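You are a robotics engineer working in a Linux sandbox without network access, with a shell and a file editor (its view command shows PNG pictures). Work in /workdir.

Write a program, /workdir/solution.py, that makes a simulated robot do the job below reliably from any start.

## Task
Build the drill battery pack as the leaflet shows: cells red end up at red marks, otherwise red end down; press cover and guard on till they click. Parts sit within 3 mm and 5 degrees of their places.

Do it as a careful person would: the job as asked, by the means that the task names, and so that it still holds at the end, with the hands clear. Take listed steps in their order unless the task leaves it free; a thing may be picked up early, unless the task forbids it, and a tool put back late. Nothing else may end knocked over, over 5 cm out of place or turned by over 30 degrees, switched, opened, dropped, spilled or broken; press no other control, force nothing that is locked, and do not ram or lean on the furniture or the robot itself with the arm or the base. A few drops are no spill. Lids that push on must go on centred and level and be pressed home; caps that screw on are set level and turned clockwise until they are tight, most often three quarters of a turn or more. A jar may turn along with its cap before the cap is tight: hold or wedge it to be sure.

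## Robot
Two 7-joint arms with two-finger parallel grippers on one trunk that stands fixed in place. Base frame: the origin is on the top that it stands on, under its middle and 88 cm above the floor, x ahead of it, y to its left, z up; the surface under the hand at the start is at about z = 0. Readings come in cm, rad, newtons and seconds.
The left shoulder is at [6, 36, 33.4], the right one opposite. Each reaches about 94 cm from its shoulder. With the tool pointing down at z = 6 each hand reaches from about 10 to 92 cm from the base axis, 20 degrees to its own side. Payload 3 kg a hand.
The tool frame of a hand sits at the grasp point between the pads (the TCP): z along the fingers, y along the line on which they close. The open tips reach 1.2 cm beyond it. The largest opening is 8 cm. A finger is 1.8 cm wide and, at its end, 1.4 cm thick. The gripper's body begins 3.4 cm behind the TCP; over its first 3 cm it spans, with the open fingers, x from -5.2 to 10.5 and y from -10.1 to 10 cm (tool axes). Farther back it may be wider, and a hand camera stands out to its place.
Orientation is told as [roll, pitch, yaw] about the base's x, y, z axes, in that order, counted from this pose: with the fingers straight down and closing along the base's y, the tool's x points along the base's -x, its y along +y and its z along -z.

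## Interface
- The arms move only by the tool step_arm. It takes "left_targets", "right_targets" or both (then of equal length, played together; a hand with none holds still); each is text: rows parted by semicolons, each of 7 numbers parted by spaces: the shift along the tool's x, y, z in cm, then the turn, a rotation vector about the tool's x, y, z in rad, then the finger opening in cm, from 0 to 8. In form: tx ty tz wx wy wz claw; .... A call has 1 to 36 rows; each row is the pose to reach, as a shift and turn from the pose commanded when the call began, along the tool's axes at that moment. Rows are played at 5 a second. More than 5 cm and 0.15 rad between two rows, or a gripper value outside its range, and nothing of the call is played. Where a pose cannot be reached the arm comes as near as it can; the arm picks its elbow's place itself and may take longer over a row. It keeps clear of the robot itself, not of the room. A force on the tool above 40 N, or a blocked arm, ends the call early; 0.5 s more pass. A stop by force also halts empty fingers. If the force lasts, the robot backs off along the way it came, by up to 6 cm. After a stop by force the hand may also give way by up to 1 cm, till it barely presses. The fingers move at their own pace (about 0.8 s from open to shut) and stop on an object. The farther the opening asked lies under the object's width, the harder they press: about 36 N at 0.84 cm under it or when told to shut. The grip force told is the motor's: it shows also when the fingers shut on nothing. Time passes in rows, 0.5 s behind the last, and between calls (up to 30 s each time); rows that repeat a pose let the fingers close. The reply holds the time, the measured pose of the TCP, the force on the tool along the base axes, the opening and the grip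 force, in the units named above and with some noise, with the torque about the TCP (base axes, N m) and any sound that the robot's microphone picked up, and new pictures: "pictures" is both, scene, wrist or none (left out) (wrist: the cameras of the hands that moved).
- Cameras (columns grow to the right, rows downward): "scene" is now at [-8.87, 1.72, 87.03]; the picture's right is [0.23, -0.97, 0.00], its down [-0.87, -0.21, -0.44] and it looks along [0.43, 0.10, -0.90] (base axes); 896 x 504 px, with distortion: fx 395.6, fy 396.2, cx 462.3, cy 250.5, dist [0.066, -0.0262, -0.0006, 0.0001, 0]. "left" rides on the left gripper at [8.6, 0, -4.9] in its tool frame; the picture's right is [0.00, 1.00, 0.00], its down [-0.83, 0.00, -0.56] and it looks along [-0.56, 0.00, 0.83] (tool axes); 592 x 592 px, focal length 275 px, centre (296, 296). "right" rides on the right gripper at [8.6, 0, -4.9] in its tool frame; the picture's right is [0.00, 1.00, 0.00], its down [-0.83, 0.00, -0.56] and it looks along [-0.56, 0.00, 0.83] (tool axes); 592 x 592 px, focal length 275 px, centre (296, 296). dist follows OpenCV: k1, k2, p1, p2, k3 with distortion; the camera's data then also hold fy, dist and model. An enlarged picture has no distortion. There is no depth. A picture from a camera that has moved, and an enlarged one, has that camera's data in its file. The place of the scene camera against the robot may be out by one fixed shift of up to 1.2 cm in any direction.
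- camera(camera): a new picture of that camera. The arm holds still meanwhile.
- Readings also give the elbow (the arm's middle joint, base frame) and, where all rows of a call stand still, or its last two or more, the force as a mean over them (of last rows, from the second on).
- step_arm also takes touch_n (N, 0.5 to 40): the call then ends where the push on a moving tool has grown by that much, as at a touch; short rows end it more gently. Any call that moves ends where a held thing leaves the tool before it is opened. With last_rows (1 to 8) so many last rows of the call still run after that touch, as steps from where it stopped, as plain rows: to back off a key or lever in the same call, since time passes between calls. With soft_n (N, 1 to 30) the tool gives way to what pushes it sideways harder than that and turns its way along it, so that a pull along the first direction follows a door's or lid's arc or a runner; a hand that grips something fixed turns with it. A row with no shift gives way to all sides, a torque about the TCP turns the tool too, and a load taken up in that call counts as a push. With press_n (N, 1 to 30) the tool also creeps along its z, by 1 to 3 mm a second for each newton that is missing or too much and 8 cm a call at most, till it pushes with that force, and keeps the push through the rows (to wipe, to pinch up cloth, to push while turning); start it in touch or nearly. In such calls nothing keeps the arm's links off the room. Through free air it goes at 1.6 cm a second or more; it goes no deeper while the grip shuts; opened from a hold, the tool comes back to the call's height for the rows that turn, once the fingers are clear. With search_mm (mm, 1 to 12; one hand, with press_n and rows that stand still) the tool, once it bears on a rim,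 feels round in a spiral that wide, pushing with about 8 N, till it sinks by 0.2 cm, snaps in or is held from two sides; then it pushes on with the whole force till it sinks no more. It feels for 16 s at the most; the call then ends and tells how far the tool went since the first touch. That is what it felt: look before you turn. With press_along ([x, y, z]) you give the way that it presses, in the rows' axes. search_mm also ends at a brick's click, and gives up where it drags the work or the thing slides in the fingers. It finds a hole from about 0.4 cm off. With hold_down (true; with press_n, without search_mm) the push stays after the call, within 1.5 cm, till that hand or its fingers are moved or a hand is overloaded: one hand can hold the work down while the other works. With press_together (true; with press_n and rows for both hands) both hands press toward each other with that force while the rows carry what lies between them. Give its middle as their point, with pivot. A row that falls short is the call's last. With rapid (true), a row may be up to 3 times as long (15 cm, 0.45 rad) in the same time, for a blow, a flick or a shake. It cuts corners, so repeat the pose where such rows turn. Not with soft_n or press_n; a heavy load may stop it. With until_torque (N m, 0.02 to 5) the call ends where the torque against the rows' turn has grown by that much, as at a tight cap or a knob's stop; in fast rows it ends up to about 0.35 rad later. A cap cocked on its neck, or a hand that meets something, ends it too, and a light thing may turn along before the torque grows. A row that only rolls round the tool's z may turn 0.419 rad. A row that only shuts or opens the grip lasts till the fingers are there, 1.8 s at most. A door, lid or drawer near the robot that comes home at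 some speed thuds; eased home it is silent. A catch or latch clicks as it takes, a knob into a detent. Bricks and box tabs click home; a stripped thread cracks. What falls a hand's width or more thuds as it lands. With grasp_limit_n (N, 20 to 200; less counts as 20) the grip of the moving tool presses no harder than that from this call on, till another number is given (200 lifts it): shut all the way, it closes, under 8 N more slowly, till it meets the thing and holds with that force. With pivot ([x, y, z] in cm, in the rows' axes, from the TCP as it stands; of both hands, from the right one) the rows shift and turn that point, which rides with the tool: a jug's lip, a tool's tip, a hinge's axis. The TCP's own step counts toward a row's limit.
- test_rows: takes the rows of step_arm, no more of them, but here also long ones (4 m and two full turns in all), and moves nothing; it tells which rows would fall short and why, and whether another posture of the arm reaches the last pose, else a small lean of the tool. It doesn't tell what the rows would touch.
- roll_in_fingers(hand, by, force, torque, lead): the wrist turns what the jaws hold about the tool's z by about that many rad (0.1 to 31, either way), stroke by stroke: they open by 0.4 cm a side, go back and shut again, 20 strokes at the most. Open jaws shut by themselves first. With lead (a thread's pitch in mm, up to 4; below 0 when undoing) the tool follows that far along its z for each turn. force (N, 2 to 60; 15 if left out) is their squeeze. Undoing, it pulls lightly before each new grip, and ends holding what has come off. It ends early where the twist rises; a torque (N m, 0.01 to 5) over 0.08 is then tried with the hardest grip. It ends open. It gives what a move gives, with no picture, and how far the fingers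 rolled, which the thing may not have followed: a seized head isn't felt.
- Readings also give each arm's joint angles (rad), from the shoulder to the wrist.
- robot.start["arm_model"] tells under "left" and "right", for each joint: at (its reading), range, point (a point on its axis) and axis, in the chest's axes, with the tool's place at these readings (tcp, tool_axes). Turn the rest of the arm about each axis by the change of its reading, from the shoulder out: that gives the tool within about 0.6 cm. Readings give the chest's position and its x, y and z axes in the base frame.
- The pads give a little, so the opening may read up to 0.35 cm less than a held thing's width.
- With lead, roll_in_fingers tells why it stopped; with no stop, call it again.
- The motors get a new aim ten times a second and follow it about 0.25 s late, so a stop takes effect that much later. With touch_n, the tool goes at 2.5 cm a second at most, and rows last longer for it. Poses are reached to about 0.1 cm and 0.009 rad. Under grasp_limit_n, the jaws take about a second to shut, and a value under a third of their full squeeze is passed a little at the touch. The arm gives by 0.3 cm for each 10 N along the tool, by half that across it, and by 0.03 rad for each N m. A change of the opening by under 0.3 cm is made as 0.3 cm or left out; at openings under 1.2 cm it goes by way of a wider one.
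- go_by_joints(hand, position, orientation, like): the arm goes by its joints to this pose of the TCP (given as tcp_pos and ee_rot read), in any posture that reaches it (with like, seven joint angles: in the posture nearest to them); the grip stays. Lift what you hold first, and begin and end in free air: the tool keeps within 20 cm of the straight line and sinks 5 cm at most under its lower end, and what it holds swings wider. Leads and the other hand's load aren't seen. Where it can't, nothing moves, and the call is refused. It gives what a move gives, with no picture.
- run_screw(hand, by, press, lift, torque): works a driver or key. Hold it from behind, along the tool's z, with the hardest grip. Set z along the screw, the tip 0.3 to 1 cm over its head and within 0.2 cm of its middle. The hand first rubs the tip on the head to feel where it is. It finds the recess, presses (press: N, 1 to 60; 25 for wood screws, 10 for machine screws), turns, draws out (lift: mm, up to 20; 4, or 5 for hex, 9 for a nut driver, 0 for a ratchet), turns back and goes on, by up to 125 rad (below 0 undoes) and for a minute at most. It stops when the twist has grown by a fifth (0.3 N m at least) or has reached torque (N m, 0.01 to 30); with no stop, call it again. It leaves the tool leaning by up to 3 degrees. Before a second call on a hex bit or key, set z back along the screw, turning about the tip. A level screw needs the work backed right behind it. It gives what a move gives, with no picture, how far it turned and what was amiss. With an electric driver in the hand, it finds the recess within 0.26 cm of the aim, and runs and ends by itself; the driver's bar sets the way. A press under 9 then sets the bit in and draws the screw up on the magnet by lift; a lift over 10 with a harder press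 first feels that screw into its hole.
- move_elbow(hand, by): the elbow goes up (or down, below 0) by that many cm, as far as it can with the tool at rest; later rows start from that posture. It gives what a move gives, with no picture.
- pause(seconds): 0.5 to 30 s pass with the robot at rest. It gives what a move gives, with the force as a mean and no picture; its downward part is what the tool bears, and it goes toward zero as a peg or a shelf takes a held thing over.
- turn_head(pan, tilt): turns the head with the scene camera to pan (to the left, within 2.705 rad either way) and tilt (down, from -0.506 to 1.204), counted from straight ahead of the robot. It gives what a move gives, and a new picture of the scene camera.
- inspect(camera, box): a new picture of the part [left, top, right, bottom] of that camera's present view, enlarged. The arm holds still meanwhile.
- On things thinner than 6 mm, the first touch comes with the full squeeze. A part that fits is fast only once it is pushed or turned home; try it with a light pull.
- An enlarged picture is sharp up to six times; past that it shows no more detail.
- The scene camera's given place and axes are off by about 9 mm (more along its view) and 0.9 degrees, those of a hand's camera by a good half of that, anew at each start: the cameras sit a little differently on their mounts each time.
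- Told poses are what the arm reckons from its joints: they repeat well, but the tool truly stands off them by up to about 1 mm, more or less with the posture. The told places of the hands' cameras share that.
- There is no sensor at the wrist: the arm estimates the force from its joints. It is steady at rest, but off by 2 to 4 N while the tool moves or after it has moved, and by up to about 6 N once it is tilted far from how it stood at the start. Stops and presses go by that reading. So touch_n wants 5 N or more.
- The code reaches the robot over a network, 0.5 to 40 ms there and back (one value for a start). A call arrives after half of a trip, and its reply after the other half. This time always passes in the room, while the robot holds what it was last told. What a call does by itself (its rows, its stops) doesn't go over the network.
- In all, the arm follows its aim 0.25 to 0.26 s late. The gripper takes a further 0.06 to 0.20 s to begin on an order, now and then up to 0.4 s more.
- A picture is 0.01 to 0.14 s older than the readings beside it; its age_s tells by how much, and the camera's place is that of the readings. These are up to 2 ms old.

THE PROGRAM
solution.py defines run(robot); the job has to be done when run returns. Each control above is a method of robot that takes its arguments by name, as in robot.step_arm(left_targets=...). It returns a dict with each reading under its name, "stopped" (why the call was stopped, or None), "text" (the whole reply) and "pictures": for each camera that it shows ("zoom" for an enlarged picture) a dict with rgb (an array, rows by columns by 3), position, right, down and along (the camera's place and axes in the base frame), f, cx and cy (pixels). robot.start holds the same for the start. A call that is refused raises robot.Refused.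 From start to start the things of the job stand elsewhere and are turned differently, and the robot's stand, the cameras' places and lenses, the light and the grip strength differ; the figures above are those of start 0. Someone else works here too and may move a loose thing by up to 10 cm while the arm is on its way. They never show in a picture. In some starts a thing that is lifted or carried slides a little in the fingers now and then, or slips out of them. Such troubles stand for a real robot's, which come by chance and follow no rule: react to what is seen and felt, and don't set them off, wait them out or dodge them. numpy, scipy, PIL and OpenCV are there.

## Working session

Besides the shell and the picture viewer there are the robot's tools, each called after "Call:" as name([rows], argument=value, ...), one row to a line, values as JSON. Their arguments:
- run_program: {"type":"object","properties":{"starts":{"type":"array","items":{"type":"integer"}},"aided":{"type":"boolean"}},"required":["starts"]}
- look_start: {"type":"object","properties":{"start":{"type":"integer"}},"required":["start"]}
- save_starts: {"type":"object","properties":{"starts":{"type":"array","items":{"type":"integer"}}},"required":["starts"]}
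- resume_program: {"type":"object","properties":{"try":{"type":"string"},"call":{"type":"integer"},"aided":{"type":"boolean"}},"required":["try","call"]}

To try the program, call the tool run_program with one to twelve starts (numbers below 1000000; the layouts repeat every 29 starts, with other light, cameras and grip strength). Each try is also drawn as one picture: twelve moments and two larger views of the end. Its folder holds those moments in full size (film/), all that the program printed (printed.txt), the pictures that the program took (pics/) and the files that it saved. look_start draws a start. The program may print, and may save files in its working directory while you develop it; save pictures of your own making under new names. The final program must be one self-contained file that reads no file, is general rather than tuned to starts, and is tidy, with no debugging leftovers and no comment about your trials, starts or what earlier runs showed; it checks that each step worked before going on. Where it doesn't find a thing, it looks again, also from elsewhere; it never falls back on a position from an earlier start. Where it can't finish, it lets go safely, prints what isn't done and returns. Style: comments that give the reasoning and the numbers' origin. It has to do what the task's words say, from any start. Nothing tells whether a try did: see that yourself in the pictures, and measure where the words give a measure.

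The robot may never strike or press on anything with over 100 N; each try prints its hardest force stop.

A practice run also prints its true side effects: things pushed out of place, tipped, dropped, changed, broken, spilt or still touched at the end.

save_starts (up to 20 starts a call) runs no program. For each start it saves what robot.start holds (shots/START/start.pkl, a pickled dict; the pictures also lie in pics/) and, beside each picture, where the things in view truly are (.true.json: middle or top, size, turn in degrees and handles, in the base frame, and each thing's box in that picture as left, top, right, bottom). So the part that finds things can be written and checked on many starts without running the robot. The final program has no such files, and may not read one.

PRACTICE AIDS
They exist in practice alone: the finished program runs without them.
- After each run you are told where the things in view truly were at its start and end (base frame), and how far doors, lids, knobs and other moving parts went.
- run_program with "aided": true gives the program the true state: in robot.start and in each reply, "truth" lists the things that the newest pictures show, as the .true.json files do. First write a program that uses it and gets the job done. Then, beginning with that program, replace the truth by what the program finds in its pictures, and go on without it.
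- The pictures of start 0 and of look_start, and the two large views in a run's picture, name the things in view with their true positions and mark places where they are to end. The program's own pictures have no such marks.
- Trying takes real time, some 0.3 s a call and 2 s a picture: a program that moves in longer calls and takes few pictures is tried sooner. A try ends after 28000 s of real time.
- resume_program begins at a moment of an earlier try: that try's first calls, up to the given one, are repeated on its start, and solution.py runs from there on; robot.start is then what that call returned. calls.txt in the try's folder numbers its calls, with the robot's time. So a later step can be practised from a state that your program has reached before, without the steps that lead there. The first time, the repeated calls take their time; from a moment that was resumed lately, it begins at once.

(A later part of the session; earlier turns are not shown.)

```bash
cd /workdir && cat src/a_base.py src/b_view.py
```

```text
"""Build the drill battery pack: back row, front row, link plate, cover, guard.

Lengths are in cm and angles in rad; a pose is a 4 x 4 matrix in the base frame.
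All measuring is done with the hand cameras, which are first calibrated on the case.
"""
from collections import namedtuple
from functools import lru_cache
from itertools import product

import cv2
import numpy as np
from scipy import ndimage
from scipy.optimize import least_squares
from scipy.spatial import cKDTree
from scipy.spatial.transform import Rotation

PI = np.pi

# Sizes of the parts, measured by fitting outlines to calibrated pictures. "Half" sizes run from
# the middle. A part's frame lies in the middle of its underside, with x along its length and
# pointing to the end with the tower. The case's frame lies in its top face, the cell's in its
# middle with z pointing to the red end.
BOARD_TOP = 0.9                     # the job board's thickness; the bench is z = 0
CASE_TOP, CASE_HALF = 3.3, (8.2, 3.8)
PITCH, ROW, POCKET_HALF = 2.64, 2.07, 1.17
MARK_HALF = (1.14, 0.863)           # a red and a white mark together
PIN_X, PIN_TOP = 7.1, 3.3
CELL_R, CELL_HALF, BEVEL = 1.1, 2.15, 0.1
BAND, CONTACT_R = 1.29, (0.88, 0.45)  # where the red starts; the contacts on the green and the red end
PLATE_HALF, PLATE_THICK, HOLE_R = (7.7, 3.4), 0.3, 0.35
TOWER_X, TOWER_HALF, TOWER_TOP = 2.6, (1.3, 1.1), 4.5
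COVER_HALF, COVER_TOP = (8.55, 4.15), 5.0
CHIMNEY_HALF, CHIMNEY_BORE, CHIMNEY_TOP = (1.7, 1.5), (1.4, 1.2), 7.2
GUARD_HALF, GUARD_TOP = (1.7, 1.5), 1.5

# Each part as upright prisms: middle (x), half size, corner radius, bottom, top, colour.
SHAPES = {
    'cell': [(0, (CELL_R, CELL_R), CELL_R, -CELL_HALF, CELL_HALF, 'cell')],
    'plate': [(0, PLATE_HALF, 0.43, 0, PLATE_THICK, 'blue'), (TOWER_X, TOWER_HALF, 0.05, PLATE_THICK, TOWER_TOP, 'dark')],
    'cover': [(0, COVER_HALF, 0.52, 0, COVER_TOP, 'red'), (TOWER_X, CHIMNEY_HALF, 0.05, COVER_TOP, CHIMNEY_TOP, 'red')],
    'guard': [(0, GUARD_HALF, 0.1, 0, GUARD_TOP, 'yellow')],
    'case': [(0, (8.5, 4.1), 0.4, -2.4, 0, 'dark')] + [(x, (0.3, 0.3), 0.3, 0, PIN_TOP, 'dark') for x in (-PIN_X, PIN_X)],
}
# The wooden fittings in the case's frame: x range, y range and top above the bench.
BOARD = ((-34.5, 34.5), (-7.1, 15.2), BOARD_TOP)
TRAY = ((-33.8, -9.0), (2.6, 12.8), 1.6)
JIG = ((-9.9, 9.9), (-5.4, 5.4), 2.1)

# The hand, from the robot's data sheet.
TIP = 1.2                           # the fingertips reach this far beyond the TCP
DOWN = np.diag([-1.0, 1.0, -1.0])   # the tool's axes at roll, pitch, yaw = 0
CAMERA_PLACE = np.array([8.6, 0.0, -4.9])
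CAMERA_AXES = Rotation.from_matrix([[0, -0.8267, -0.5627], [1, 0, 0], [0, -0.5627, 0.8267]]).as_matrix()


class Trouble(Exception):
    """A step did not work out; the text says which."""


# ---------------------------------------------------------------- geometry

def pose(place=(0, 0, 0), axes=np.eye(3)):
    result = np.eye(4)
    result[:3, :3], result[:3, 3] = axes, place
    return result


def shift(x=0.0, y=0.0, z=0.0):
    return pose((x, y, z))


def turn(x=0.0, y=0.0, z=0.0):
    return pose(axes=Rotation.from_rotvec([x, y, z]).as_matrix())


def step(six):
    """The pose made of a shift and a rotation vector."""
    return pose(six[:3], cv2.Rodrigues(np.array(six[3:6], float))[0])


def between(start, end):
    """The shift and rotation vector from one pose to another, along the first one's axes."""
    change = inverse(start) @ end
    return np.r_[change[:3, 3], Rotation.from_matrix(change[:3, :3]).as_rotvec()]


def inverse(frame):
    return pose(-frame[:3, :3].T @ frame[:3, 3], frame[:3, :3].T)


def apply(frame, points):
    return np.asarray(points, float) @ frame[:3, :3].T + frame[:3, 3]


def apply_all(frames, points):
    return points @ frames[:, :3, :3].transpose(0, 2, 1) + frames[:, None, :3, 3]


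def unit(vector):
    return vector / np.maximum(np.linalg.norm(vector, axis=-1, keepdims=True), 1e-9)


def length(vector):
    return float(np.linalg.norm(vector))


def heading(frame):
    return float(np.arctan2(frame[1, 0], frame[0, 0]))


def tool_pose(place, yaw=0.0, pitch=0.0):
    return shift(*place) @ turn(z=yaw) @ turn(y=pitch) @ pose(axes=DOWN)


def at_height(frame, z):
    return shift(z=z - frame[2, 3]) @ frame


def block(xs, ys, zs, gap=0.6):
    """Points that fill the box with these ranges, no farther apart than gap."""
    axes = [np.linspace(low, high, int(np.ceil(abs(high - low) / gap)) + 1) for low, high in (xs, ys, zs)]
    return np.stack(np.meshgrid(*axes, indexing='ij'), -1).reshape(-1, 3)


# ---------------------------------------------------------------- pictures

def ramp(value, low, high):
    return np.clip((value - low) / (high - low), 0, 1)


def tint(rgb, name):
    """How much white-balanced pixels show a colour, from 0 to 1. Ratios keep shadows out of it."""
    r, g, b = rgb[..., 0] + 6, rgb[..., 1] + 6, rgb[..., 2] + 6     # the 6 damps noise in the dark
    if name == 'green':
        return ramp(g / np.maximum(r, b), 1.08, 1.28)
    if name == 'red':
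        return ramp((r - g) / r - 2 * np.maximum(g - b, 0) / r, 0.1, 0.26)
    if name == 'blue':
        return ramp(b / np.maximum(r, 0.9 * g), 1.12, 1.35)
    if name == 'yellow':
        return ramp(g / b, 1.65, 2.05) * ramp(g / r, 0.66, 0.74) * ramp(r / g, 0.92, 1.0)
    if name == 'grey':
        return ramp(np.ptp(rgb, axis=-1) / g, 0.3, 0.2)
    if name == 'cell':
        return np.maximum(tint(rgb, 'green'), tint(rgb, 'red'))
    if name == 'dark':
        return ramp(np.maximum(np.maximum(r, g), b), 100, 70)
    raise ValueError(name)


def finger_blocks(opening):
    """Corners of the pads and of the slanting links behind them, in the tool frame."""
    pad = [(x, y, z) for x in (-0.9, 0.9) for y in (-0.1, 1.4) for z in (-0.9, TIP)]
    link = [(x, y, z) for x in (-1.0, 1.0) for y, z in ((0.8, -0.9), (1.5, 0.0), (1.2, -3.6), (3.0, -2.4), (3.0, -3.6))]
    return [(np.array(part) + (0, opening / 2, 0)) * (1, side, 1) for part in (pad, link) for side in (1, -1)]


class View:
    """A hand camera's picture, with the pose of the tool that it was taken from."""

    def __init__(self, picture, tool, opening, camera):
        self.raw = picture['rgb']
        self.focal = float(picture['f'])
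        self.centre = np.array([picture['cx'], picture['cy']]) - 0.5    # arrays count from a pixel's middle
        self.tool, self.opening, self.camera = tool, opening, camera
        self.cache = {}

    @property
    def frame(self):
        return self.tool @ self.camera.mount

    def pixels(self, local):
        return local[..., :2] / np.maximum(local[..., 2:], 0.3) * self.focal + self.centre

    def project(self, points):
        return self.pixels(apply(inverse(self.frame), points))

    def colours(self, pixels):
        if 'rgb' not in self.cache:
            self.cache['rgb'] = self.raw.astype(np.float32)
        return sample(self.cache['rgb'], pixels) * self.camera.balance

    def layer(self, name):
        if name not in self.cache:
            layer = tint(self.raw * self.camera.balance, name)
            if name == 'cell':                          # its grey contacts lie within its colours
                layer = np.maximum(layer, ndimage.binary_fill_holes(cv2.dilate(layer, np.ones((3, 3))) > 0.2)
                                   & (cv2.erode(layer, np.ones((3, 3))) < 0.2) & (self.layer('grey') > 0.5))
            self.cache[name] = np.float32(layer)
        return self.cache[name]

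    def hue(self):
        """The logarithms of red to green and of green to blue."""
        if 'hue' not in self.cache:
            self.cache['hue'] = -np.diff(np.log(cv2.blur(self.raw * self.camera.balance, (2, 2)) + 6), axis=2)
        return self.cache['hue']

    def region(self, points):
        """1 within the picture of the points' convex hull."""
        mask = np.zeros(self.raw.shape[:2], np.uint8)
        local = apply(inverse(self.frame), points)
        if (local[:, 2] > 0.5).any():
            cv2.fillConvexPoly(mask, cv2.convexHull(np.int32(self.pixels(local[local[:, 2] > 0.5]).round())), 1)
        return mask

    def to_grid(self, image, corner, grain, shape, z):
        """The image as it falls on a level grid at height z, with rows along x and columns along y."""
        lens = np.array([[self.focal, 0, self.centre[0]], [0, self.focal, self.centre[1]], [0, 0, 1]])
        spot = np.array([[0, grain, corner[0]], [grain, 0, corner[1]], [0, 0, z], [0, 0, 1]])
        return cv2.warpPerspective(image, lens @ inverse(self.frame)[:3] @ spot, shape[::-1], flags=cv2.WARP_INVERSE_MAP
                                   + (cv2.INTER_NEAREST if image.dtype == np.uint8 else cv2.INTER_LINEAR))

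    def open_part(self):
        """1 where the picture is not covered by the hand's own fingers or body."""
        if 'open' not in self.cache:
            body = block((-2.2, 2.2), (-10, 10), (-3.6, -3.4), 20)
            mask = np.float32(sum(self.region(apply(self.tool, part)) for part in finger_blocks(self.opening) + [body]) == 0)
            self.cache['open'] = cv2.erode(mask, np.ones((5, 5)), borderValue=0)
        return self.cache['open']

    def shows(self, pixels):
        return sample(self.open_part(), pixels) > 0.99


def sample(image, pixels):
    """The image's values at pixel places of any shape; zero outside it."""
    flat = pixels.reshape(-1, 2).astype(np.float32)
    width = 4096                                        # OpenCV's maps must stay under 32767 a side
    padded = np.zeros((-(-max(len(flat), 1) // width) * width, 2), np.float32)
    padded[:len(flat)] = flat
    values = cv2.remap(image, padded.reshape(-1, width, 2), None, cv2.INTER_LINEAR)
    return values.reshape((-1,) + image.shape[2:])[:len(flat)].reshape(pixels.shape[:-1] + image.shape[2:])


class Camera:
    """What is learnt about one hand camera: its pose on the tool and its white balance."""

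    def __init__(self):
        self.mount = pose(CAMERA_PLACE, CAMERA_AXES)
        self.balance = np.ones(3, np.float32)


# ---------------------------------------------------------------- outlines and their fit
# An outline is a list of (points, tangents, colour). Seen from the camera, the named colour lies
# to the left of the tangent. 'dark' and 'light' ask for a step in brightness instead.

def rounded_box(middle, half, radius, z, colour, gap=0.4):
    """The rim of a level rounded rectangle, counter-clockwise from above."""
    points, tangents = [], []
    for quarter in range(4):
        a, b = half if quarter % 2 == 0 else half[::-1]
        along = np.linspace(-1, 1, int(2 * (b - radius) / gap) + 3)[1:-1] * (b - radius)
        arc = np.linspace(0, PI / 2, int(1.6 * radius / gap + 0.5) + 2)[1:-1]
        side = np.r_[np.c_[np.full(len(along), a), along],
                     np.c_[a - radius + radius * np.cos(arc), b - radius + radius * np.sin(arc)]]
        direction = np.r_[np.tile([0, 1], (len(along), 1)), np.c_[-np.sin(arc), np.cos(arc)]]
        spin = turn(z=quarter * PI / 2)[:2, :2].T
        points.append(side @ spin + middle)
        tangents.append(direction @ spin)
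    points, tangents = np.concatenate(points), np.concatenate(tangents)
    return np.c_[points, np.full(len(points), z)], np.c_[tangents, np.zeros(len(points))], colour


CASE_OUTLINE = ([rounded_box((k * PITCH, 0), MARK_HALF, 0, 0, 'light') for k in range(-2, 3)]
                + [rounded_box((k * PITCH, y), (POCKET_HALF,) * 2, 0.73, 0, 'dark')
                   for k in range(-2, 3) for y in (-ROW, ROW)]
                + [rounded_box((0, 0), CASE_HALF, 0.4, 0, 'any')])


def corner_points(prism):
    """Points on the rounded corners of a prism's plan."""
    x, half, radius = prism[:3]
    angles = np.arange(0.025, 2 * PI, 0.05)
    ring = np.c_[np.cos(angles), np.sin(angles)]
    return np.sign(ring) * np.subtract(half, radius) + radius * ring + (x, 0)


def hull_points(prism, frame):
    plan = corner_points(prism)[::4]
    return apply(frame, np.r_[np.c_[plan, np.full(len(plan), prism[3])], np.c_[plan, np.full(len(plan), prism[4])]])


def silhouette(prism, eye):
    """The edges of a prism between the faces that the eye sees and those that it does not."""
    x, half, radius, low, high, colour = prism
    points, tangents, _ = rounded_box((x, 0), half, radius, 0, colour, 0.25 if half[0] < 2 else 0.5)
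    facing = np.cross(eye - points, tangents)[:, 2] > 0
    pieces = [(points[facing != seen] + (0, 0, z), tangents[facing != seen] * (way if seen else -way), colour)
              for z, seen, way in ((high, eye[2] > high, 1), (low, eye[2] < low, -1))]
    if facing.any() and high - low > 1:
        plan, heights = corner_points(prism), np.arange(low + 0.25, high - 0.2, 0.25)
        bearing = np.angle(((plan - eye[:2]) @ (1, 1j)) / (x - eye[:2] @ (1, 1j)))
        for spot, way in ((plan[bearing.argmin()], 1), (plan[bearing.argmax()], -1)):
            pieces.append((np.c_[np.tile(spot, (len(heights), 1)), heights], np.tile((0, 0, way), (len(heights), 1)), colour))
    return pieces


def cell_outline(eye, focal):
    """A cell's bevelled silhouette, the edge of its red band and the contact on the end in view."""
    pieces = silhouette(SHAPES['cell'][0], eye)
    for points, tangents, _ in pieces[:2]:              # of the bevel's two circles the outer one shows
        normals = np.cross(tangents, eye - points)
        narrow = abs(normals[:, 2]) > np.linalg.norm(normals[:, :2], axis=1)
        points *= np.where(narrow[:, None], (1 - BEVEL / CELL_R, 1 - BEVEL / CELL_R, 1), (1, 1, 1 - BEVEL / CELL_HALF))
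    points, tangents, _ = rounded_box((0, 0), (CELL_R,) * 2, CELL_R, BAND, 'red', 0.25)
    near = np.cross(unit(eye - points), tangents)[:, 2] > 0.15
    pieces.append((points[near], tangents[near], 'red'))
    end = np.sign(eye[2])
    radius = CONTACT_R[int(end > 0)]
    if (CELL_R - radius) * focal / length(eye) < 3.5:   # so thin a ring round the contact is a blur
        del pieces[int(end < 0)]
    elif abs(eye[2]) - CELL_HALF > 0.3 * length(eye):
        points, tangents, _ = rounded_box((0, 0), (radius,) * 2, radius, end * CELL_HALF, 'cell', 0.25)
        pieces.append((points, -end * tangents, 'cell'))
    return pieces


def outline_of(kind, eye, focal):
    """A part's outline for an eye at this place in the part's frame."""
    if kind == 'case':
        return CASE_OUTLINE
    if kind == 'cell':
        return cell_outline(eye, focal)
    pieces = [piece for prism in SHAPES[kind] for piece in silhouette(prism, eye)]
    if kind == 'cover':
        pieces.append(rounded_box((TOWER_X, 0), CHIMNEY_BORE, 0, CHIMNEY_TOP, 'dark', 0.25))
    return pieces


def find_edges(view, frame, kind, reach, floor):
    """Looks for the edge of each outline point above the floor, within reach (cm) across it.

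    Returns the points in view, the edges' normals in the picture, the edges' places along those
    normals, and which of them were found.
    """
    to_camera = inverse(view.frame) @ frame
    outline = outline_of(kind, inverse(to_camera)[:3, 3], view.focal)
    points = np.concatenate([piece[0] for piece in outline])
    tangents = np.concatenate([piece[1] for piece in outline])
    names = np.concatenate([[piece[2]] * len(piece[0]) for piece in outline])
    local = apply(to_camera, points)
    spots = view.pixels(local)
    along = unit(view.pixels(apply(to_camera, points + 0.01 * tangents)) - spots)
    normals = along[:, ::-1] * (-1, 1)                  # these point away from the named colour
    keep = (local[:, 2] > 1) & (apply(frame, points)[:, 2] > floor)
    keep &= view.shows(spots + 3 * normals) & view.shows(spots - 3 * normals)
    points, names, spots, along, normals = points[keep], names[keep], spots[keep], along[keep], normals[keep]
    if not keep.any():
        return points, normals, np.zeros(0), np.zeros(0, bool)
    width = np.clip(reach * view.focal / np.median(local[keep, 2]), 2, 40)
    offsets = np.arange(-int(width) - 3, int(width) + 3.1, 0.5)
    across = spots[:, None] + normals[:, None] * offsets[:, None]
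    profile = sum(view.colours(across + k * along[:, None]) for k in (-1.5, 0, 1.5)) / 3
    # Steps are taken over 2 px; the colours on both sides are read 2.5 px from the edge.
    strength = np.linalg.norm(profile[:, 7:-3] - profile[:, 3:-7], axis=2)
    inner, outer, offsets = profile[:, :-10], profile[:, 10:], offsets[5:-5]
    fits = np.ones_like(strength)
    for name in set(names):
        rows = names == name
        if name in ('dark', 'light'):
            brighter = inner[rows].max(2) > outer[rows].max(2)
            fits[rows] = brighter == (name == 'light')
        elif name != 'any':
            fits[rows] = tint(inner[rows], name) * (1 - 0.8 * tint(outer[rows], name))
    peak = (strength[:, 1:-1] >= strength[:, :-2]) & (strength[:, 1:-1] > strength[:, 2:]) & (strength[:, 1:-1] > 5)
    peak &= view.shows(across[:, 6:-6]) & (fits[:, 1:-1] > 0.12)
    merit = peak * np.sqrt(strength[:, 1:-1]) * fits[:, 1:-1] / (1 + (offsets[1:-1] / width) ** 2)
    best, each = merit.argmax(1) + 1, np.arange(len(points))
    before, top, after = (strength[each, best + k] for k in (-1, 0, 1))
    fine = 0.25 * (before - after) / np.minimum(before - 2 * top + after, -1e-6)    # the parabola's crest
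    return points, normals, (spots * normals).sum(1) + offsets[best] + fine, merit.max(1) > 0


def fit_part(views, kind, guess, spread, reaches=(0.5, 0.25, 0.12), axes=np.eye(3), floor=-9.0):
    """Moves a part from the guessed pose until its outline lies on the pictures' edges.

    spread tells how far it is expected from there: three shifts and three turns, along axes.
    Returns the pose and the share of the outline in view that has an edge within 0.06 cm or 1 px.
    """
    spread, x, hinge = np.asarray(spread, float), np.zeros(6), pose(guess[:3, 3], axes)
    part = inverse(hinge) @ guess
    for reach in reaches:
        edges, scale, total = [], [], 0
        for view in views:
            to_hinge = inverse(view.frame) @ hinge
            points, normals, places, found = find_edges(view, hinge @ step(x) @ part, kind, reach, floor)
            edges.append((view, to_hinge, apply(part, points[found]), normals[found], places[found]))
            scale.append(view.focal / apply(to_hinge @ step(x) @ part, points[found])[:, 2])
            total += len(points)
        scale = np.concatenate(scale)
        if len(scale) < 12:
            return guess, 0.0

        def misses(x):
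            move = step(x)
            return np.concatenate([(view.pixels(apply(to_hinge @ move, points)) * normals).sum(1) - places
                                   for view, to_hinge, points, normals, places in edges])

        slope = np.array([misses(x + 1e-4 * row) - misses(x) for row in np.eye(6)]).T / 1e-4
        for tolerance in (reach / 2, reach / 4, reach / 6, reach / 6):
            # Cauchy weights. Neighbouring points err together, so each counts as 1 px of noise.
            miss = misses(x)
            weight = 1 / (1 + (miss / np.maximum(tolerance * scale, 0.5)) ** 2)
            x = x - np.linalg.solve(slope.T * weight @ slope + np.diag(spread ** -2),
                                    slope.T * weight @ miss + x / spread ** 2)
    return hinge @ step(x) @ part, float((abs(misses(x)) < np.maximum(0.06 * scale, 1)).sum() / total)


def calibrate(camera, sightings):
    """Sets the camera's mount so that the sightings (view, case's pose in the camera's frame) agree.

    Returns the level case's pose and the typical disagreement that is left, in cm.
    """
    nominal = pose(CAMERA_PLACE, CAMERA_AXES)
    first = sightings[0][0].tool @ nominal @ sightings[0][1]
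    guess = shift(*first[:2, 3], CASE_TOP) @ turn(z=heading(first))
    spots = block((-6, 6), (-3, 3), (0, 0), 6)

    def misses(x):
        case, mount = guess @ step([*x[:3], 0, 0, x[3]]), nominal @ step(x[4:])
        return np.array([np.cross(unit(apply(seen, spots)), apply(inverse(view.tool @ mount) @ case, spots))
                         for view, seen in sightings])

    # The data sheet's mount errors are 5 mm and half a degree; the case's height is known well.
    # A good sighting is right to 0.03, and arcsinh keeps a bad one from counting for much more.
    spread = np.array([2, 2, 0.05, 0.2] + [0.6] * 3 + [0.01] * 3)
    x = least_squares(lambda x: np.r_[np.arcsinh(misses(x).ravel() / 0.03), x / spread], np.zeros(10), x_scale=spread).x
    camera.mount = nominal @ step(x[4:])
    for view, _ in sightings:
        view.cache.pop('open', None)
    return guess @ step([*x[:3], 0, 0, x[3]]), np.median(np.linalg.norm(misses(x), axis=2))


def find_case(view, around, span):
    """Matches the bright strip of marks on its dark block against the picture, laid flat."""
    grain = 0.15
    ticks = np.arange(-span, span, grain)
    x, y = np.meshgrid(around[0] + ticks, around[1] + ticks, indexing='ij')
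    spots = view.project(np.dstack([x, y, np.full_like(x, CASE_TOP)]))
    flat = np.where(view.shows(spots), np.sqrt(view.colours(spots).max(2)), 12).astype(np.float32)
    u, v = np.meshgrid(*[np.arange(-60, 61) * grain] * 2, indexing='ij')
    best = (0.0, None)
    for yaw in np.radians(np.arange(-135, -44, 3)):     # its label faces the robot, give or take
        a, b = u * np.cos(yaw) + v * np.sin(yaw), v * np.cos(yaw) - u * np.sin(yaw)
        face = (abs(a) < CASE_HALF[0] - 0.3) & (abs(b) < CASE_HALF[1] - 0.3)
        marks = (abs(a) < 2.5 * PITCH) & (abs(b) < MARK_HALF[1]) & (abs((a / PITCH + 0.5) % 1 - 0.5) < MARK_HALF[0] / PITCH)
        pattern = np.where(face, marks - marks[face].mean(), 0).astype(np.float32)
        mean, power = (cv2.filter2D(image, -1, np.float32(face / face.sum())) for image in (flat, flat ** 2))
        match = cv2.filter2D(flat, -1, pattern / length(pattern)) / np.sqrt(face.sum() * (power - mean ** 2 + 1))
        spot = np.unravel_index(match.argmax(), match.shape)
        if match[spot] > best[0]:
            best = (match[spot], shift(x[spot], y[spot], CASE_TOP) @ turn(z=yaw))
    return best[1] if best[0] > 0.6 else None


def mark_colours(views, case):
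    """The colour of each pocket's mark, by (column, row); read beside its printed sign."""
    colours = {}
    for column, row in product(range(-2, 3), (-1, 1)):
        spots = apply(case, [(column * PITCH + x, row * 0.43, 0) for x in (-0.8, -0.65, 0.65, 0.8)])
        seen = [view.colours(view.project(spots))[view.shows(view.project(spots))] for view in views]
        colours[column, row] = np.median(np.concatenate(seen), axis=0)
    return colours
```

```bash
cd /workdir && cat src/c_scene.py src/d_arm.py
```

```text
# ---------------------------------------------------------------- finding the parts

CORNER, EXTENT = np.array([4.0, -46.0]), np.array([60.0, 116.0])    # the stretch of bench that the arms work on
COUNTS = {'cover': 1, 'plate': 1, 'guard': 1, 'cell': 10}


class Part:
    def __init__(self, kind, frame):
        self.kind, self.frame = kind, frame

    @property
    def upright(self):
        return abs(self.frame[2, 2]) > 0.97


def probes(kind, grow):
    """A few rings of points round a part's main body, this far outside its walls."""
    _, half, radius, low, high, _ = SHAPES[kind][0]
    heights = np.linspace(low + 0.2 * (high - low), high - 0.1, 2 if high - low < 2 else 3)
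    return np.concatenate([rounded_box((0, 0), np.add(half, grow), max(radius + grow, 0), z, '', 0.6 * half[1])[0]
                           for z in heights])


def lays(kind):
    """The ways in which a part may rest, turned in steps; halfway up, they serve for bench and board."""
    if kind == 'cell':
        ways = [shift(z=CELL_HALF)] + [shift(z=CELL_R) @ turn(z=yaw) @ turn(y=PI / 2) for yaw in np.arange(0, PI, PI / 10)]
    else:
        ways = [turn(z=yaw) for yaw in (np.arange(0, PI / 2, PI / 10) if kind == 'guard' else np.arange(0, PI, PI / 30))]
    return [shift(z=BOARD_TOP / 2) @ way for way in ways]


def guesses(views, kind):
    """Poses, the best first, at which the part's inside has its colour in all views and its outside not."""
    grain, rise = 0.3, 0.45
    shape = tuple(int(n) for n in EXTENT / grain)
    colour, top = SHAPES[kind][0][5], SHAPES[kind][0][4] - SHAPES[kind][0][3] + BOARD_TOP
    images = [np.dstack([view.layer(colour) * view.open_part(), view.open_part()]) for view in views]
    sums = np.array([sum(view.to_grid(image, CORNER, grain, shape, z) for view, image in zip(views, images))
                     for z in np.arange(0, top + rise, rise)])
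    volume = sums[..., 0] / np.maximum(sums[..., 1], 2)     # one view alone proves nothing
    found = []
    for lay in lays(kind):
        middle = apply(lay, probes(kind, -0.3))[:, 2].mean()
        spots = np.argwhere(cv2.blur(volume[int(round(middle / rise))], (9, 9) if kind == 'plate' else (3, 3)) > 0.45)
        score = np.zeros(shape, np.float32)
        for grow, weight in ((-0.3, 1), (0.45, -0.6)):
            x, y, z = np.round(apply(lay, probes(kind, grow)) / (grain, grain, rise)).astype(int).T
            score[tuple(spots.T)] += weight * volume[np.clip(z, 0, len(volume) - 1), np.clip(spots[:, :1] + x, 0, shape[0] - 1),
                                                     np.clip(spots[:, 1:] + y, 0, shape[1] - 1)].mean(1)
        peaks = np.argwhere((score > 0.35) & (score == cv2.dilate(score, np.ones((7, 7)))))
        found += [(score[tuple(peak)], shift(*(CORNER + peak * grain)) @ lay) for peak in peaks]
    return [frame for _, frame in sorted(found, key=lambda each: -each[0])]


def shown(views, points, colour):
    """The share of these points that have the colour, in the views that hold them."""
    values = [sample(view.layer(colour), view.project(points))[view.shows(view.project(points))] for view in views]
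    return np.concatenate(values + [[0]]).mean()


def ring(radius, z):
    return rounded_box((0, 0), (radius, radius), radius, z, '')[0]


def redness(views, frame):
    """How red the end of a cell looks that its z points to."""
    return shown(views, apply(frame, ring(0.85, CELL_HALF - 0.3)), 'red')


def red_end_first(views, frame):
    """The cell's pose with z toward its red end. Of a standing cell only the upper end is sure to show."""
    other = frame @ turn(x=PI)
    return frame if redness(views, frame) > (0.4 if frame[2, 2] > 0.7 else redness(views, other)) else other


def bare_wood(view, on_board, bench, board):
    """Where a picture shows the bench or the board, given their hues.

    Shade, glare and warm sunlight only scale a hue: the bench's by 0.75 to 2.1. Paper stays under 0.7.
    """
    hue = view.hue()

    def like(reference, low, high):
        scale = hue @ reference / (reference @ reference)
        return (scale > low) & (scale < high) & (np.linalg.norm(hue - scale[..., None] * reference, axis=2) < 0.06)

    return like(bench, 0.72, 2.1) | on_board & like(board, 0.7, 1.22)


class Scene:
    """What is known of the bench: the case, the loose parts, and a height map of all other things."""

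    GRAIN, RISE, LEVELS = 0.15, 0.5, 36
    TALL = 33.0                                         # taken for what reaches the top level

    def __init__(self, case):
        self.case, self.parts = case, []
        self.packed = {}                                # the parts that are in the pack, by step
        self.shape = tuple(int(n) for n in EXTENT / self.GRAIN)
        self.places = CORNER + self.GRAIN * np.indices(self.shape).transpose(1, 2, 0)
        self.free = np.tile(self.inside(BOARD, self.places), (self.LEVELS, 1, 1))    # the board holds only the job
        self.hues, self.others = None, None

    def inside(self, fitting, places, margin=0.0):
        (x0, x1), (y0, y1), _ = fitting
        x, y = np.moveaxis((np.asarray(places)[..., :2] - self.case[:2, 3]) @ self.case[:2, :2], -1, 0)
        return (x > x0 - margin) & (x < x1 + margin) & (y > y0 - margin) & (y < y1 + margin)

    def settle(self, views, kind, guess):
        """Fits a part from a rough guess. Returns the pose and the share of its outline that was found.

        The guess may be turned by a half or a quarter. Lying level is preferred to leaning.
        """
        views = [view for view in views if view.shows(view.project(guess[:3, 3]))]
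        place, standing = guess[:3, 3], kind == 'cell' and abs(guess[2, 2]) > 0.7
        base = BOARD_TOP * self.inside(BOARD, place, 0.5)
        if kind != 'cell':
            levels = [shift(*place[:2], base) @ turn(z=heading(guess) + by) for by in (0, PI / 2 if kind == 'guard' else PI)]
        elif standing:
            levels = [red_end_first(views, shift(*place[:2], base + CELL_HALF))]
        else:
            along = turn(z=np.arctan2(guess[1, 2], guess[0, 2])) @ turn(y=PI / 2)
            levels = [red_end_first(views, shift(*place[:2], base + CELL_R) @ along)]
        floor = TRAY[2] + 0.3 if standing and self.inside(TRAY, place) else -9
        reaches = (0.7, 0.35, 0.2, 0.12)
        fits = [fit_part(views, kind, level, [0.5, 0.5, 0.03, 0.004, 0.004, 0.15], reaches, floor=floor) for level in levels]
        if not standing and max(share for _, share in fits) < 0.8:
            leans = [turn(x, y) for x, y in ((0.3, 0), (-0.3, 0), (0, 0.3), (0, -0.3))] if kind == 'guard' else [np.eye(4)]
            for level, lean in product(levels, leans):
                start = shift(*place[:2], level[2, 3] - base + BOARD_TOP / 2) @ lean @ pose(axes=level[:3, :3])
                frame, share = fit_part(views, kind, start, [0.5, 0.5, 0.5, 0.15, 0.15, 0.15], reaches)
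                fits.append((frame, share - 0.08))
        return max(fits, key=lambda fit: fit[1])

    def refit(self, view, part):
        """Fits a known part to one close view; what rests level keeps its height."""
        level = part.upright if part.kind == 'cell' else part.frame[2, 2] > 0.9998
        floor = TRAY[2] + 0.3 if part.kind == 'cell' and level and self.inside(TRAY, part.frame[:3, 3]) else -9
        spread = [0.4, 0.4, 0.03, 0.004, 0.004, 0.1] if level else [0.4, 0.4, 0.12, 0.04, 0.04, 0.1]
        return fit_part([view], part.kind, part.frame, spread, (0.6, 0.3, 0.15, 0.1), floor=floor)

    def find(self, views, kind, count):
        """Adds up to count parts of this kind that the views show."""
        tried = [part.frame[:3, 3] for part in self.parts if part.kind == kind]
        for guess in guesses(views, kind):
            if count == 0 or len(tried) > 25:
                break
            if any(length(guess[:2, 3] - place[:2]) < 1.9 for place in tried):
                continue
            if self.inside(JIG, guess[:3, 3], -1):      # that is the pack itself
                continue
            if kind == 'cell' and shown(views, apply(guess, probes(kind, -0.3)), 'green') < 0.04:
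                continue
            frame, share = self.settle(views, kind, guess)
            tried.append(guess[:3, 3])
            if kind == 'cell' and frame[2, 2] > -0.7 and redness(views, frame) < 0.3:
                continue
            if share > (0.45 if kind == 'cell' else 0.55):  # wrong guesses score about 0.3, right ones 0.8
                self.parts.append(Part(kind, frame))
                count -= 1

    def carve(self, views):
        """Marks as free all the air that a camera has looked through, onto bare wood or a known part."""
        board = apply(at_height(self.case, BOARD_TOP), block(*BOARD[:2], (0, 0), 1))
        around = apply(at_height(self.case, 0), block(*np.add(BOARD[:2], (-6, 6)), (0, 0), 1))
        if self.hues is None:                           # most of the board, and of the strip round it, is bare
            self.hues = [np.median(np.concatenate([sample(view.hue(), view.project(spots))[view.shows(view.project(spots))]
                                                   for view in views]), axis=0)
                         for spots in (around[~self.inside(BOARD, around, 1)], board[~self.inside(TRAY, board)])]
        for view in views:
            clear = bare_wood(view, view.region(board) > 0, *self.hues)
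            for part in self.parts:
                for prism in SHAPES[part.kind]:
                    clear |= (view.region(hull_points(prism, part.frame)) > 0) & (view.layer(prism[5]) > 0.3)
            # Specks and seams up to 4 px wide are no things.
            clear = cv2.morphologyEx(np.uint8(clear), cv2.MORPH_CLOSE, np.ones((5, 5))) * np.uint8(view.open_part())
            for level, free in enumerate(self.free):
                free |= view.to_grid(clear, CORNER, self.GRAIN, self.shape, (level + 0.5) * self.RISE) > 0
        filled = self.LEVELS - np.argmin(self.free[::-1], axis=0)
        heights = np.where(self.free.all(0), 0, np.where(self.free[-1], (filled + 0.5) * self.RISE, self.TALL))
        # Nor are needles. What is left grows by one more grain, as blur lets each view carve a little too much.
        self.others = cv2.dilate(cv2.erode(np.float32(heights), np.ones((5, 5))), np.ones((7, 7)))


@lru_cache(maxsize=None)
def skin(kind, gap):
    """Points all over a part's faces, about gap apart."""
    rings = []
    for x, half, radius, low, high, _ in SHAPES[kind]:
        walls = [(0, z) for z in np.linspace(low, high, int((high - low) / gap) + 2)]
        for inset, z in walls + list(product(np.arange(0, min(half), gap), (low, high))):
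            rings.append(rounded_box((x, 0), np.subtract(half, inset), max(radius - inset, 0), z, '', gap)[0])
    return np.concatenate(rings)


def finger_points(opening):
    """Points on the pads and on the links that slant outward behind them, in the tool frame."""
    slant = block((-1, 1), (1.4, 1.4), (-3.4, -0.5), 0.7)
    slant[:, 1] -= 0.55 * (slant[:, 2] + 0.5)
    one = np.r_[block((-0.9, 0.9), (0, 1.4), (-0.9, TIP), 0.7), slant] + (0, opening / 2, 0)
    return np.r_[one, one * (1, -1, 1)]


# The rest of the hand, measured in the other hand's pictures: the body's underside and walls, the
# box on its back, the camera on its bracket, and the flange.
HAND_POINTS = np.concatenate(
    [block((-1.9, 1.9), (-10.1, 10.1), (-3.4, -3.4), 0.8)]
    + [block((x, x), (-10.1, 10.1), (z, z), 1.0) for half, z in ((2.4, -5), (3.2, -8), (3.2, -10)) for x in (-half, half)]
    + [block((-5.2, -2), (-1.6, 1.6), (-4.4, -4.4), 0.8), block((-5.2, -5.2), (-1.6, 1.6), (-8, -4.4), 0.8),
       apply(pose(CAMERA_PLACE, CAMERA_AXES), block((-1.2, 1.2), (-1.2, 1.2), (-1.8, 0), 0.9)), block((3, 8), (0, 0), (-6, -6))]
    + [rounded_box((0, 0), (r, r), r, z, '', 1.5)[0] for r, z in ((4.5, -10.3), (8, -12.5), (8, -15))])


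class Chart:
    """The heights of everything on the bench, widened by a few margins.

    Nothing counts as open underneath, so a pose that is clear can be reached straight from above.
    """

    MARGINS = (0.15, 0.3, 0.6, 1.2, 2.1)

    def __init__(self, scene, lifted=()):
        self.grain, heights = scene.GRAIN, scene.others.copy()
        for fitting in (BOARD, TRAY, JIG):
            heights = np.maximum(heights, np.float32(fitting[2] * scene.inside(fitting, scene.places)))
        self.shape = heights.shape
        for part in [Part('case', scene.case), *scene.packed.values(), *(part for part in scene.parts if part not in lifted)]:
            points = apply(part.frame, skin(part.kind, 0.1))
            np.maximum.at(heights.reshape(-1), self.index(points), np.float32(points[:, 2]))
        self.layers = []
        for more in np.diff(self.MARGINS, prepend=0):
            size = 2 * int(round(more / self.grain)) + 1
            heights = cv2.dilate(heights, cv2.getStructuringElement(cv2.MORPH_ELLIPSE, (size, size)))
            self.layers.append(heights.reshape(-1))

    def index(self, points):
        cells = np.int32((points[..., :2] - CORNER) / self.grain + 0.5)
        return np.clip(cells[..., 0], 0, self.shape[0] - 1) * self.shape[1] + np.clip(cells[..., 1], 0, self.shape[1] - 1)

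    def room(self, points, headroom=0.8):
        """How many of the margins each set of points keeps: sideways, and times headroom upward."""
        index = self.index(points)
        return sum((points[..., 2] - layer[index]).min(-1) > 0.1 + headroom * margin
                   for layer, margin in zip(self.layers, self.MARGINS))

# ---------------------------------------------------------------- the arms

LINK_SKIN = 6.5 * unit(block((-1, 1), (-1, 1), (-1, -0.01), 0.7))   # the links are about 13 cm thick


def spins(axis, angles):
    return Rotation.from_rotvec(np.outer(np.nan_to_num(angles), axis))


def angle_about(axis, start, end):
    """The angle about an axis from one direction to another."""
    return np.arctan2(np.cross(start, end) @ axis, (start * end).sum(-1) - (start @ axis) * (end @ axis))


def two_turns(outer, inner, start, end, flip):
    """The angles about two square axes that bring start to end; flip picks one of two answers."""
    a, b = end @ outer, start @ inner
    c = flip * np.sqrt((end ** 2).sum(-1) - a ** 2 - b ** 2)
    halfway = a[..., None] * outer + np.asarray(b)[..., None] * inner + c[..., None] * np.cross(outer, inner)
    return angle_about(outer, halfway, end), angle_about(inner, start, halfway)


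class Arm:
    """One arm: its kinematics, its moves and its camera."""

    def __init__(self, robot, side):
        self.robot, self.side, self.camera = robot, side, Camera()
        model = robot.start['arm_model'][side]
        chest = pose(robot.start['chest position'], np.array(robot.start['chest axes']).T)
        self.rest, (self.low, self.high) = np.array(model['at']), np.array(model['range']).T
        self.pivots, self.axes = apply(chest, model['point']), unit(np.array(model['axis']) @ chest[:3, :3].T)
        self.rest_tool = chest @ pose(model['tcp'], Rotation.from_matrix(np.array(model['tool_axes']).T).as_matrix())
        self.flange = apply(inverse(self.rest_tool), self.pivots[6])    # in the tool frame
        self.clicks = 0                                 # how many the microphone has heard in this arm's moves
        self.note(robot.start)
        self.aim, self.grip = self.tool, 8.0
        self.load, self.hold = None, None               # the part in the fingers, and how they hold it
        self.case, self.parked = None, False            # the case's pose as this arm has measured it

    def note(self, reply):
        side = self.side
        self.tool = pose(reply[side + '_tcp_pos'], Rotation.from_euler('xyz', reply[side + '_ee_rot']).as_matrix() @ DOWN)
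        self.joints, self.opening = np.array(reply[side + '_joint angles']), reply[side + '_opening']
        self.reply = reply
        self.clicks += any(line.startswith('heard') and ('snap' in line or 'click' in line) for line in reply['text'].split('\n'))

    # -- kinematics

    def forward(self, joints):
        """Tool poses, joint pivots and joint axes for a batch of postures."""
        count = len(joints)
        spin, move = np.tile(np.eye(3), (count, 1, 1)), np.zeros((count, 3))
        pivots, axes = np.zeros((count, 7, 3)), np.zeros((count, 7, 3))
        for k, (pivot, axis) in enumerate(zip(self.pivots, self.axes)):
            pivots[:, k], axes[:, k] = spin @ pivot + move, spin @ axis
            spin = spin @ Rotation.from_rotvec(np.outer(joints[:, k] - self.rest[k], axis)).as_matrix()
            move = pivots[:, k] - spin @ pivot
        tools = np.tile(np.eye(4), (count, 1, 1))
        tools[:, :3, :3], tools[:, :3, 3] = spin @ self.rest_tool[:3, :3], spin @ self.rest_tool[:3, 3] + move
        return tools, pivots, axes

    def postures(self, goal):
        """All postures that reach a pose, in closed form, for every 0.04 rad of the last joint.

        Axes 1 to 3 meet in the shoulder and axes 5 and 6 in the wrist. So the distance between
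        the two gives joint 4, the shoulder's bearing from the hand gives 5 and 6, and the turn
        that is left gives 1 to 3.
        """
        axes, (shoulder, elbow, wrist, flange) = self.axes, self.pivots[[0, 3, 4, 6]]
        change = goal @ inverse(self.rest_tool)
        q7 = np.tile(np.arange(self.low[6], self.high[6], 0.04) - self.rest[6], 4)
        flips = np.repeat([[1, 1], [1, -1], [-1, 1], [-1, -1]], len(q7) // 4, axis=0).T
        seen = spins(axes[6], q7).apply(apply(inverse(change), shoulder) - flange) + flange - wrist
        upper, lower = shoulder - elbow, wrist - elbow
        with np.errstate(invalid='ignore'):             # NaN marks what is out of reach
            bend = np.arccos((upper @ upper + lower @ lower - (seen ** 2).sum(1)) / (2 * length(upper) * length(lower)))
            now = angle_about(axes[3], upper, lower) % (2 * PI)
            q4 = 2 * PI - bend - now
            q5, q6 = two_turns(axes[4], axes[5], seen, spins(axes[3], -q4).apply(upper) - lower, flips[0])
            left = Rotation.from_matrix(change[:3, :3]) * (
                spins(axes[3], q4) * spins(axes[4], q5) * spins(axes[5], q6) * spins(axes[6], q7)).inv()
            q1, q2 = two_turns(axes[0], axes[1], axes[2], left.apply(axes[2]), flips[1])
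            q3 = angle_about(axes[2], axes[1], ((spins(axes[0], q1) * spins(axes[1], q2)).inv() * left).apply(axes[1]))
            joints = (np.c_[q1, q2, q3, q4, q5, q6, q7] + self.rest - self.low) % (2 * PI) + self.low
            return joints[((joints > self.low + 0.04) & (joints < self.high - 0.04)).all(1)]

    def strain(self, joints):
        """How far postures are from easy ones.

        Easy means elbow up, not stretched out, and 0.3 rad of room to every stop, for closer to
        a stop the arm starts to swing its elbow on its own.
        """
        _, q2, q3, q4, q5, _, _ = joints.T
        crowded = np.maximum(0.3 - np.minimum(self.high - joints, joints - self.low), 0)
        return ((1.5 * np.sin(q2) * np.sin(q3)) ** 2 + (0.8 * q3) ** 2 + (0.4 * q5) ** 2
                + (5 * np.maximum(1.1 - q4, 0)) ** 2 + ((8 * crowded) ** 2).sum(-1))

    def posture(self, goal, near=None, chart=None):
        """The easiest posture for a pose, near a given one and clear of what the chart shows, or None."""
        choice = self.postures(goal)
        choice = choice[np.argsort(self.strain(choice) + (0 if near is None else 3 * ((choice - near) ** 2).sum(1)))[:30]]
        if chart and len(choice):
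            choice = choice[chart.room(self.link_points(choice)) > 1]
        return choice[0] if len(choice) else None

    def link_points(self, joints):
        """Points under and beside the wrist and the forearm, for a batch of postures."""
        _, pivots, axes = self.forward(joints)
        elbow, wrist, flange = pivots[:, 3], pivots[:, 4], pivots[:, 6]
        middles = [flange, wrist, wrist + 6 * axes[:, 5], wrist - 6 * axes[:, 5]] + [wrist + k * (elbow - wrist) for k in (0.25, 0.5)]
        return (np.stack(middles, 1)[:, :, None] + LINK_SKIN).reshape(len(joints), -1, 3)

    # -- moves

    def rows(self, goals, pace, hold=0):
        """Rows along straight lines through the goals, pace cm a row at most."""
        poses, last = [], self.aim
        for goal in goals:
            way = between(last, goal)
            count = max(1, int(np.ceil(max(length(way[:3]) / pace, length(way[3:]) / 0.13))))
            poses += [last @ step(way * (k + 1) / count) for k in range(count)]
            last = goal
        return poses + [last] * hold

    def text(self, poses):
        return {self.side + '_targets': ';'.join(' '.join('%.4f' % v for v in (*between(self.aim, row), self.grip))
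                                                 for row in poses)}

    def can_glide(self, *goals):
        return 'fall short' not in self.robot.test_rows(**self.text(goals))['text']

    def glide(self, *goals, pace=3.0, hold=0, **options):
        """Straight moves. Returns whether the tool got there without a stop."""
        poses = self.rows(goals, pace, hold)
        for first in range(0, len(poses), 36):
            part = poses[first:first + 36]
            self.note(self.robot.step_arm(**self.text(part), **options))
            arrived = not self.reply['stopped'] and 'out of reach' not in self.reply['text']
            # Rows count from the commanded pose, which is only known while the tool follows it.
            lag = between(part[-1], self.tool)
            self.aim = part[-1] if arrived and length(lag[:3]) < 0.2 and length(lag[3:]) < 0.015 else self.tool
            if not arrived:
                return False
        return True

    def push(self, force, rows, **options):
        """Presses straight down for so many rows."""
        self.note(self.robot.step_arm(**self.text([self.aim] * rows), press_n=force,
                                      press_along=(-self.aim[2, :3]).tolist(), **options))
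        self.aim = self.tool

        self.grip = opening
        self.glide(self.aim, hold=1)

    def swing(self, goal, joints):
        """A move by joints. Returns whether the tool got there, or None if the robot refused the move."""
        axes = goal[:3, :3] @ DOWN
        yaw = heading(axes)
        level = turn(z=-yaw)[:3, :3] @ axes
        angles = np.arctan2(-level[1, 2], level[1, 1]), np.arctan2(-level[2, 0], level[0, 0]), yaw
        try:
            self.note(self.robot.go_by_joints(hand=self.side, position=goal[:3, 3].tolist(), like=joints.tolist(),
                                              orientation=[float(angle) for angle in angles]))
        except self.robot.Refused:
            return None
        arrived = length(between(goal, self.tool)[:3]) < 0.3 and not self.reply['stopped']
        self.aim = goal if arrived else self.tool
        return arrived

    def look(self, points=None):
        """A picture: the whole view, or enlarged to just hold these points."""
        if points is None:
            picture = self.robot.camera(camera=self.side)['pictures'][self.side]
        else:
            whole = self.robot.start['pictures'][self.side]
            size = whole['rgb'].shape[0]
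            spots = View(whole, self.tool, self.opening, self.camera).project(points)
            half = int(np.clip(np.ptp(spots, axis=0).max() / 2 + 5, size / 8, size / 2))
            x, y = np.clip((spots.min(0) + spots.max(0)) / 2, half, size - half).astype(int).tolist()
            picture = self.robot.inspect(camera=self.side, box=[x - half, y - half, x + half, y + half])['pictures']['zoom']
        return self.view(picture)

    def view(self, picture):
        # The camera's told axes have more digits than the tool's, so they give the tool's turn.
        axes = Rotation.from_matrix(np.array([picture['right'], picture['down'], picture['along']]).T).as_matrix()
        return View(picture, pose(self.tool[:3, 3], axes @ CAMERA_AXES.T), self.opening, self.camera)
```

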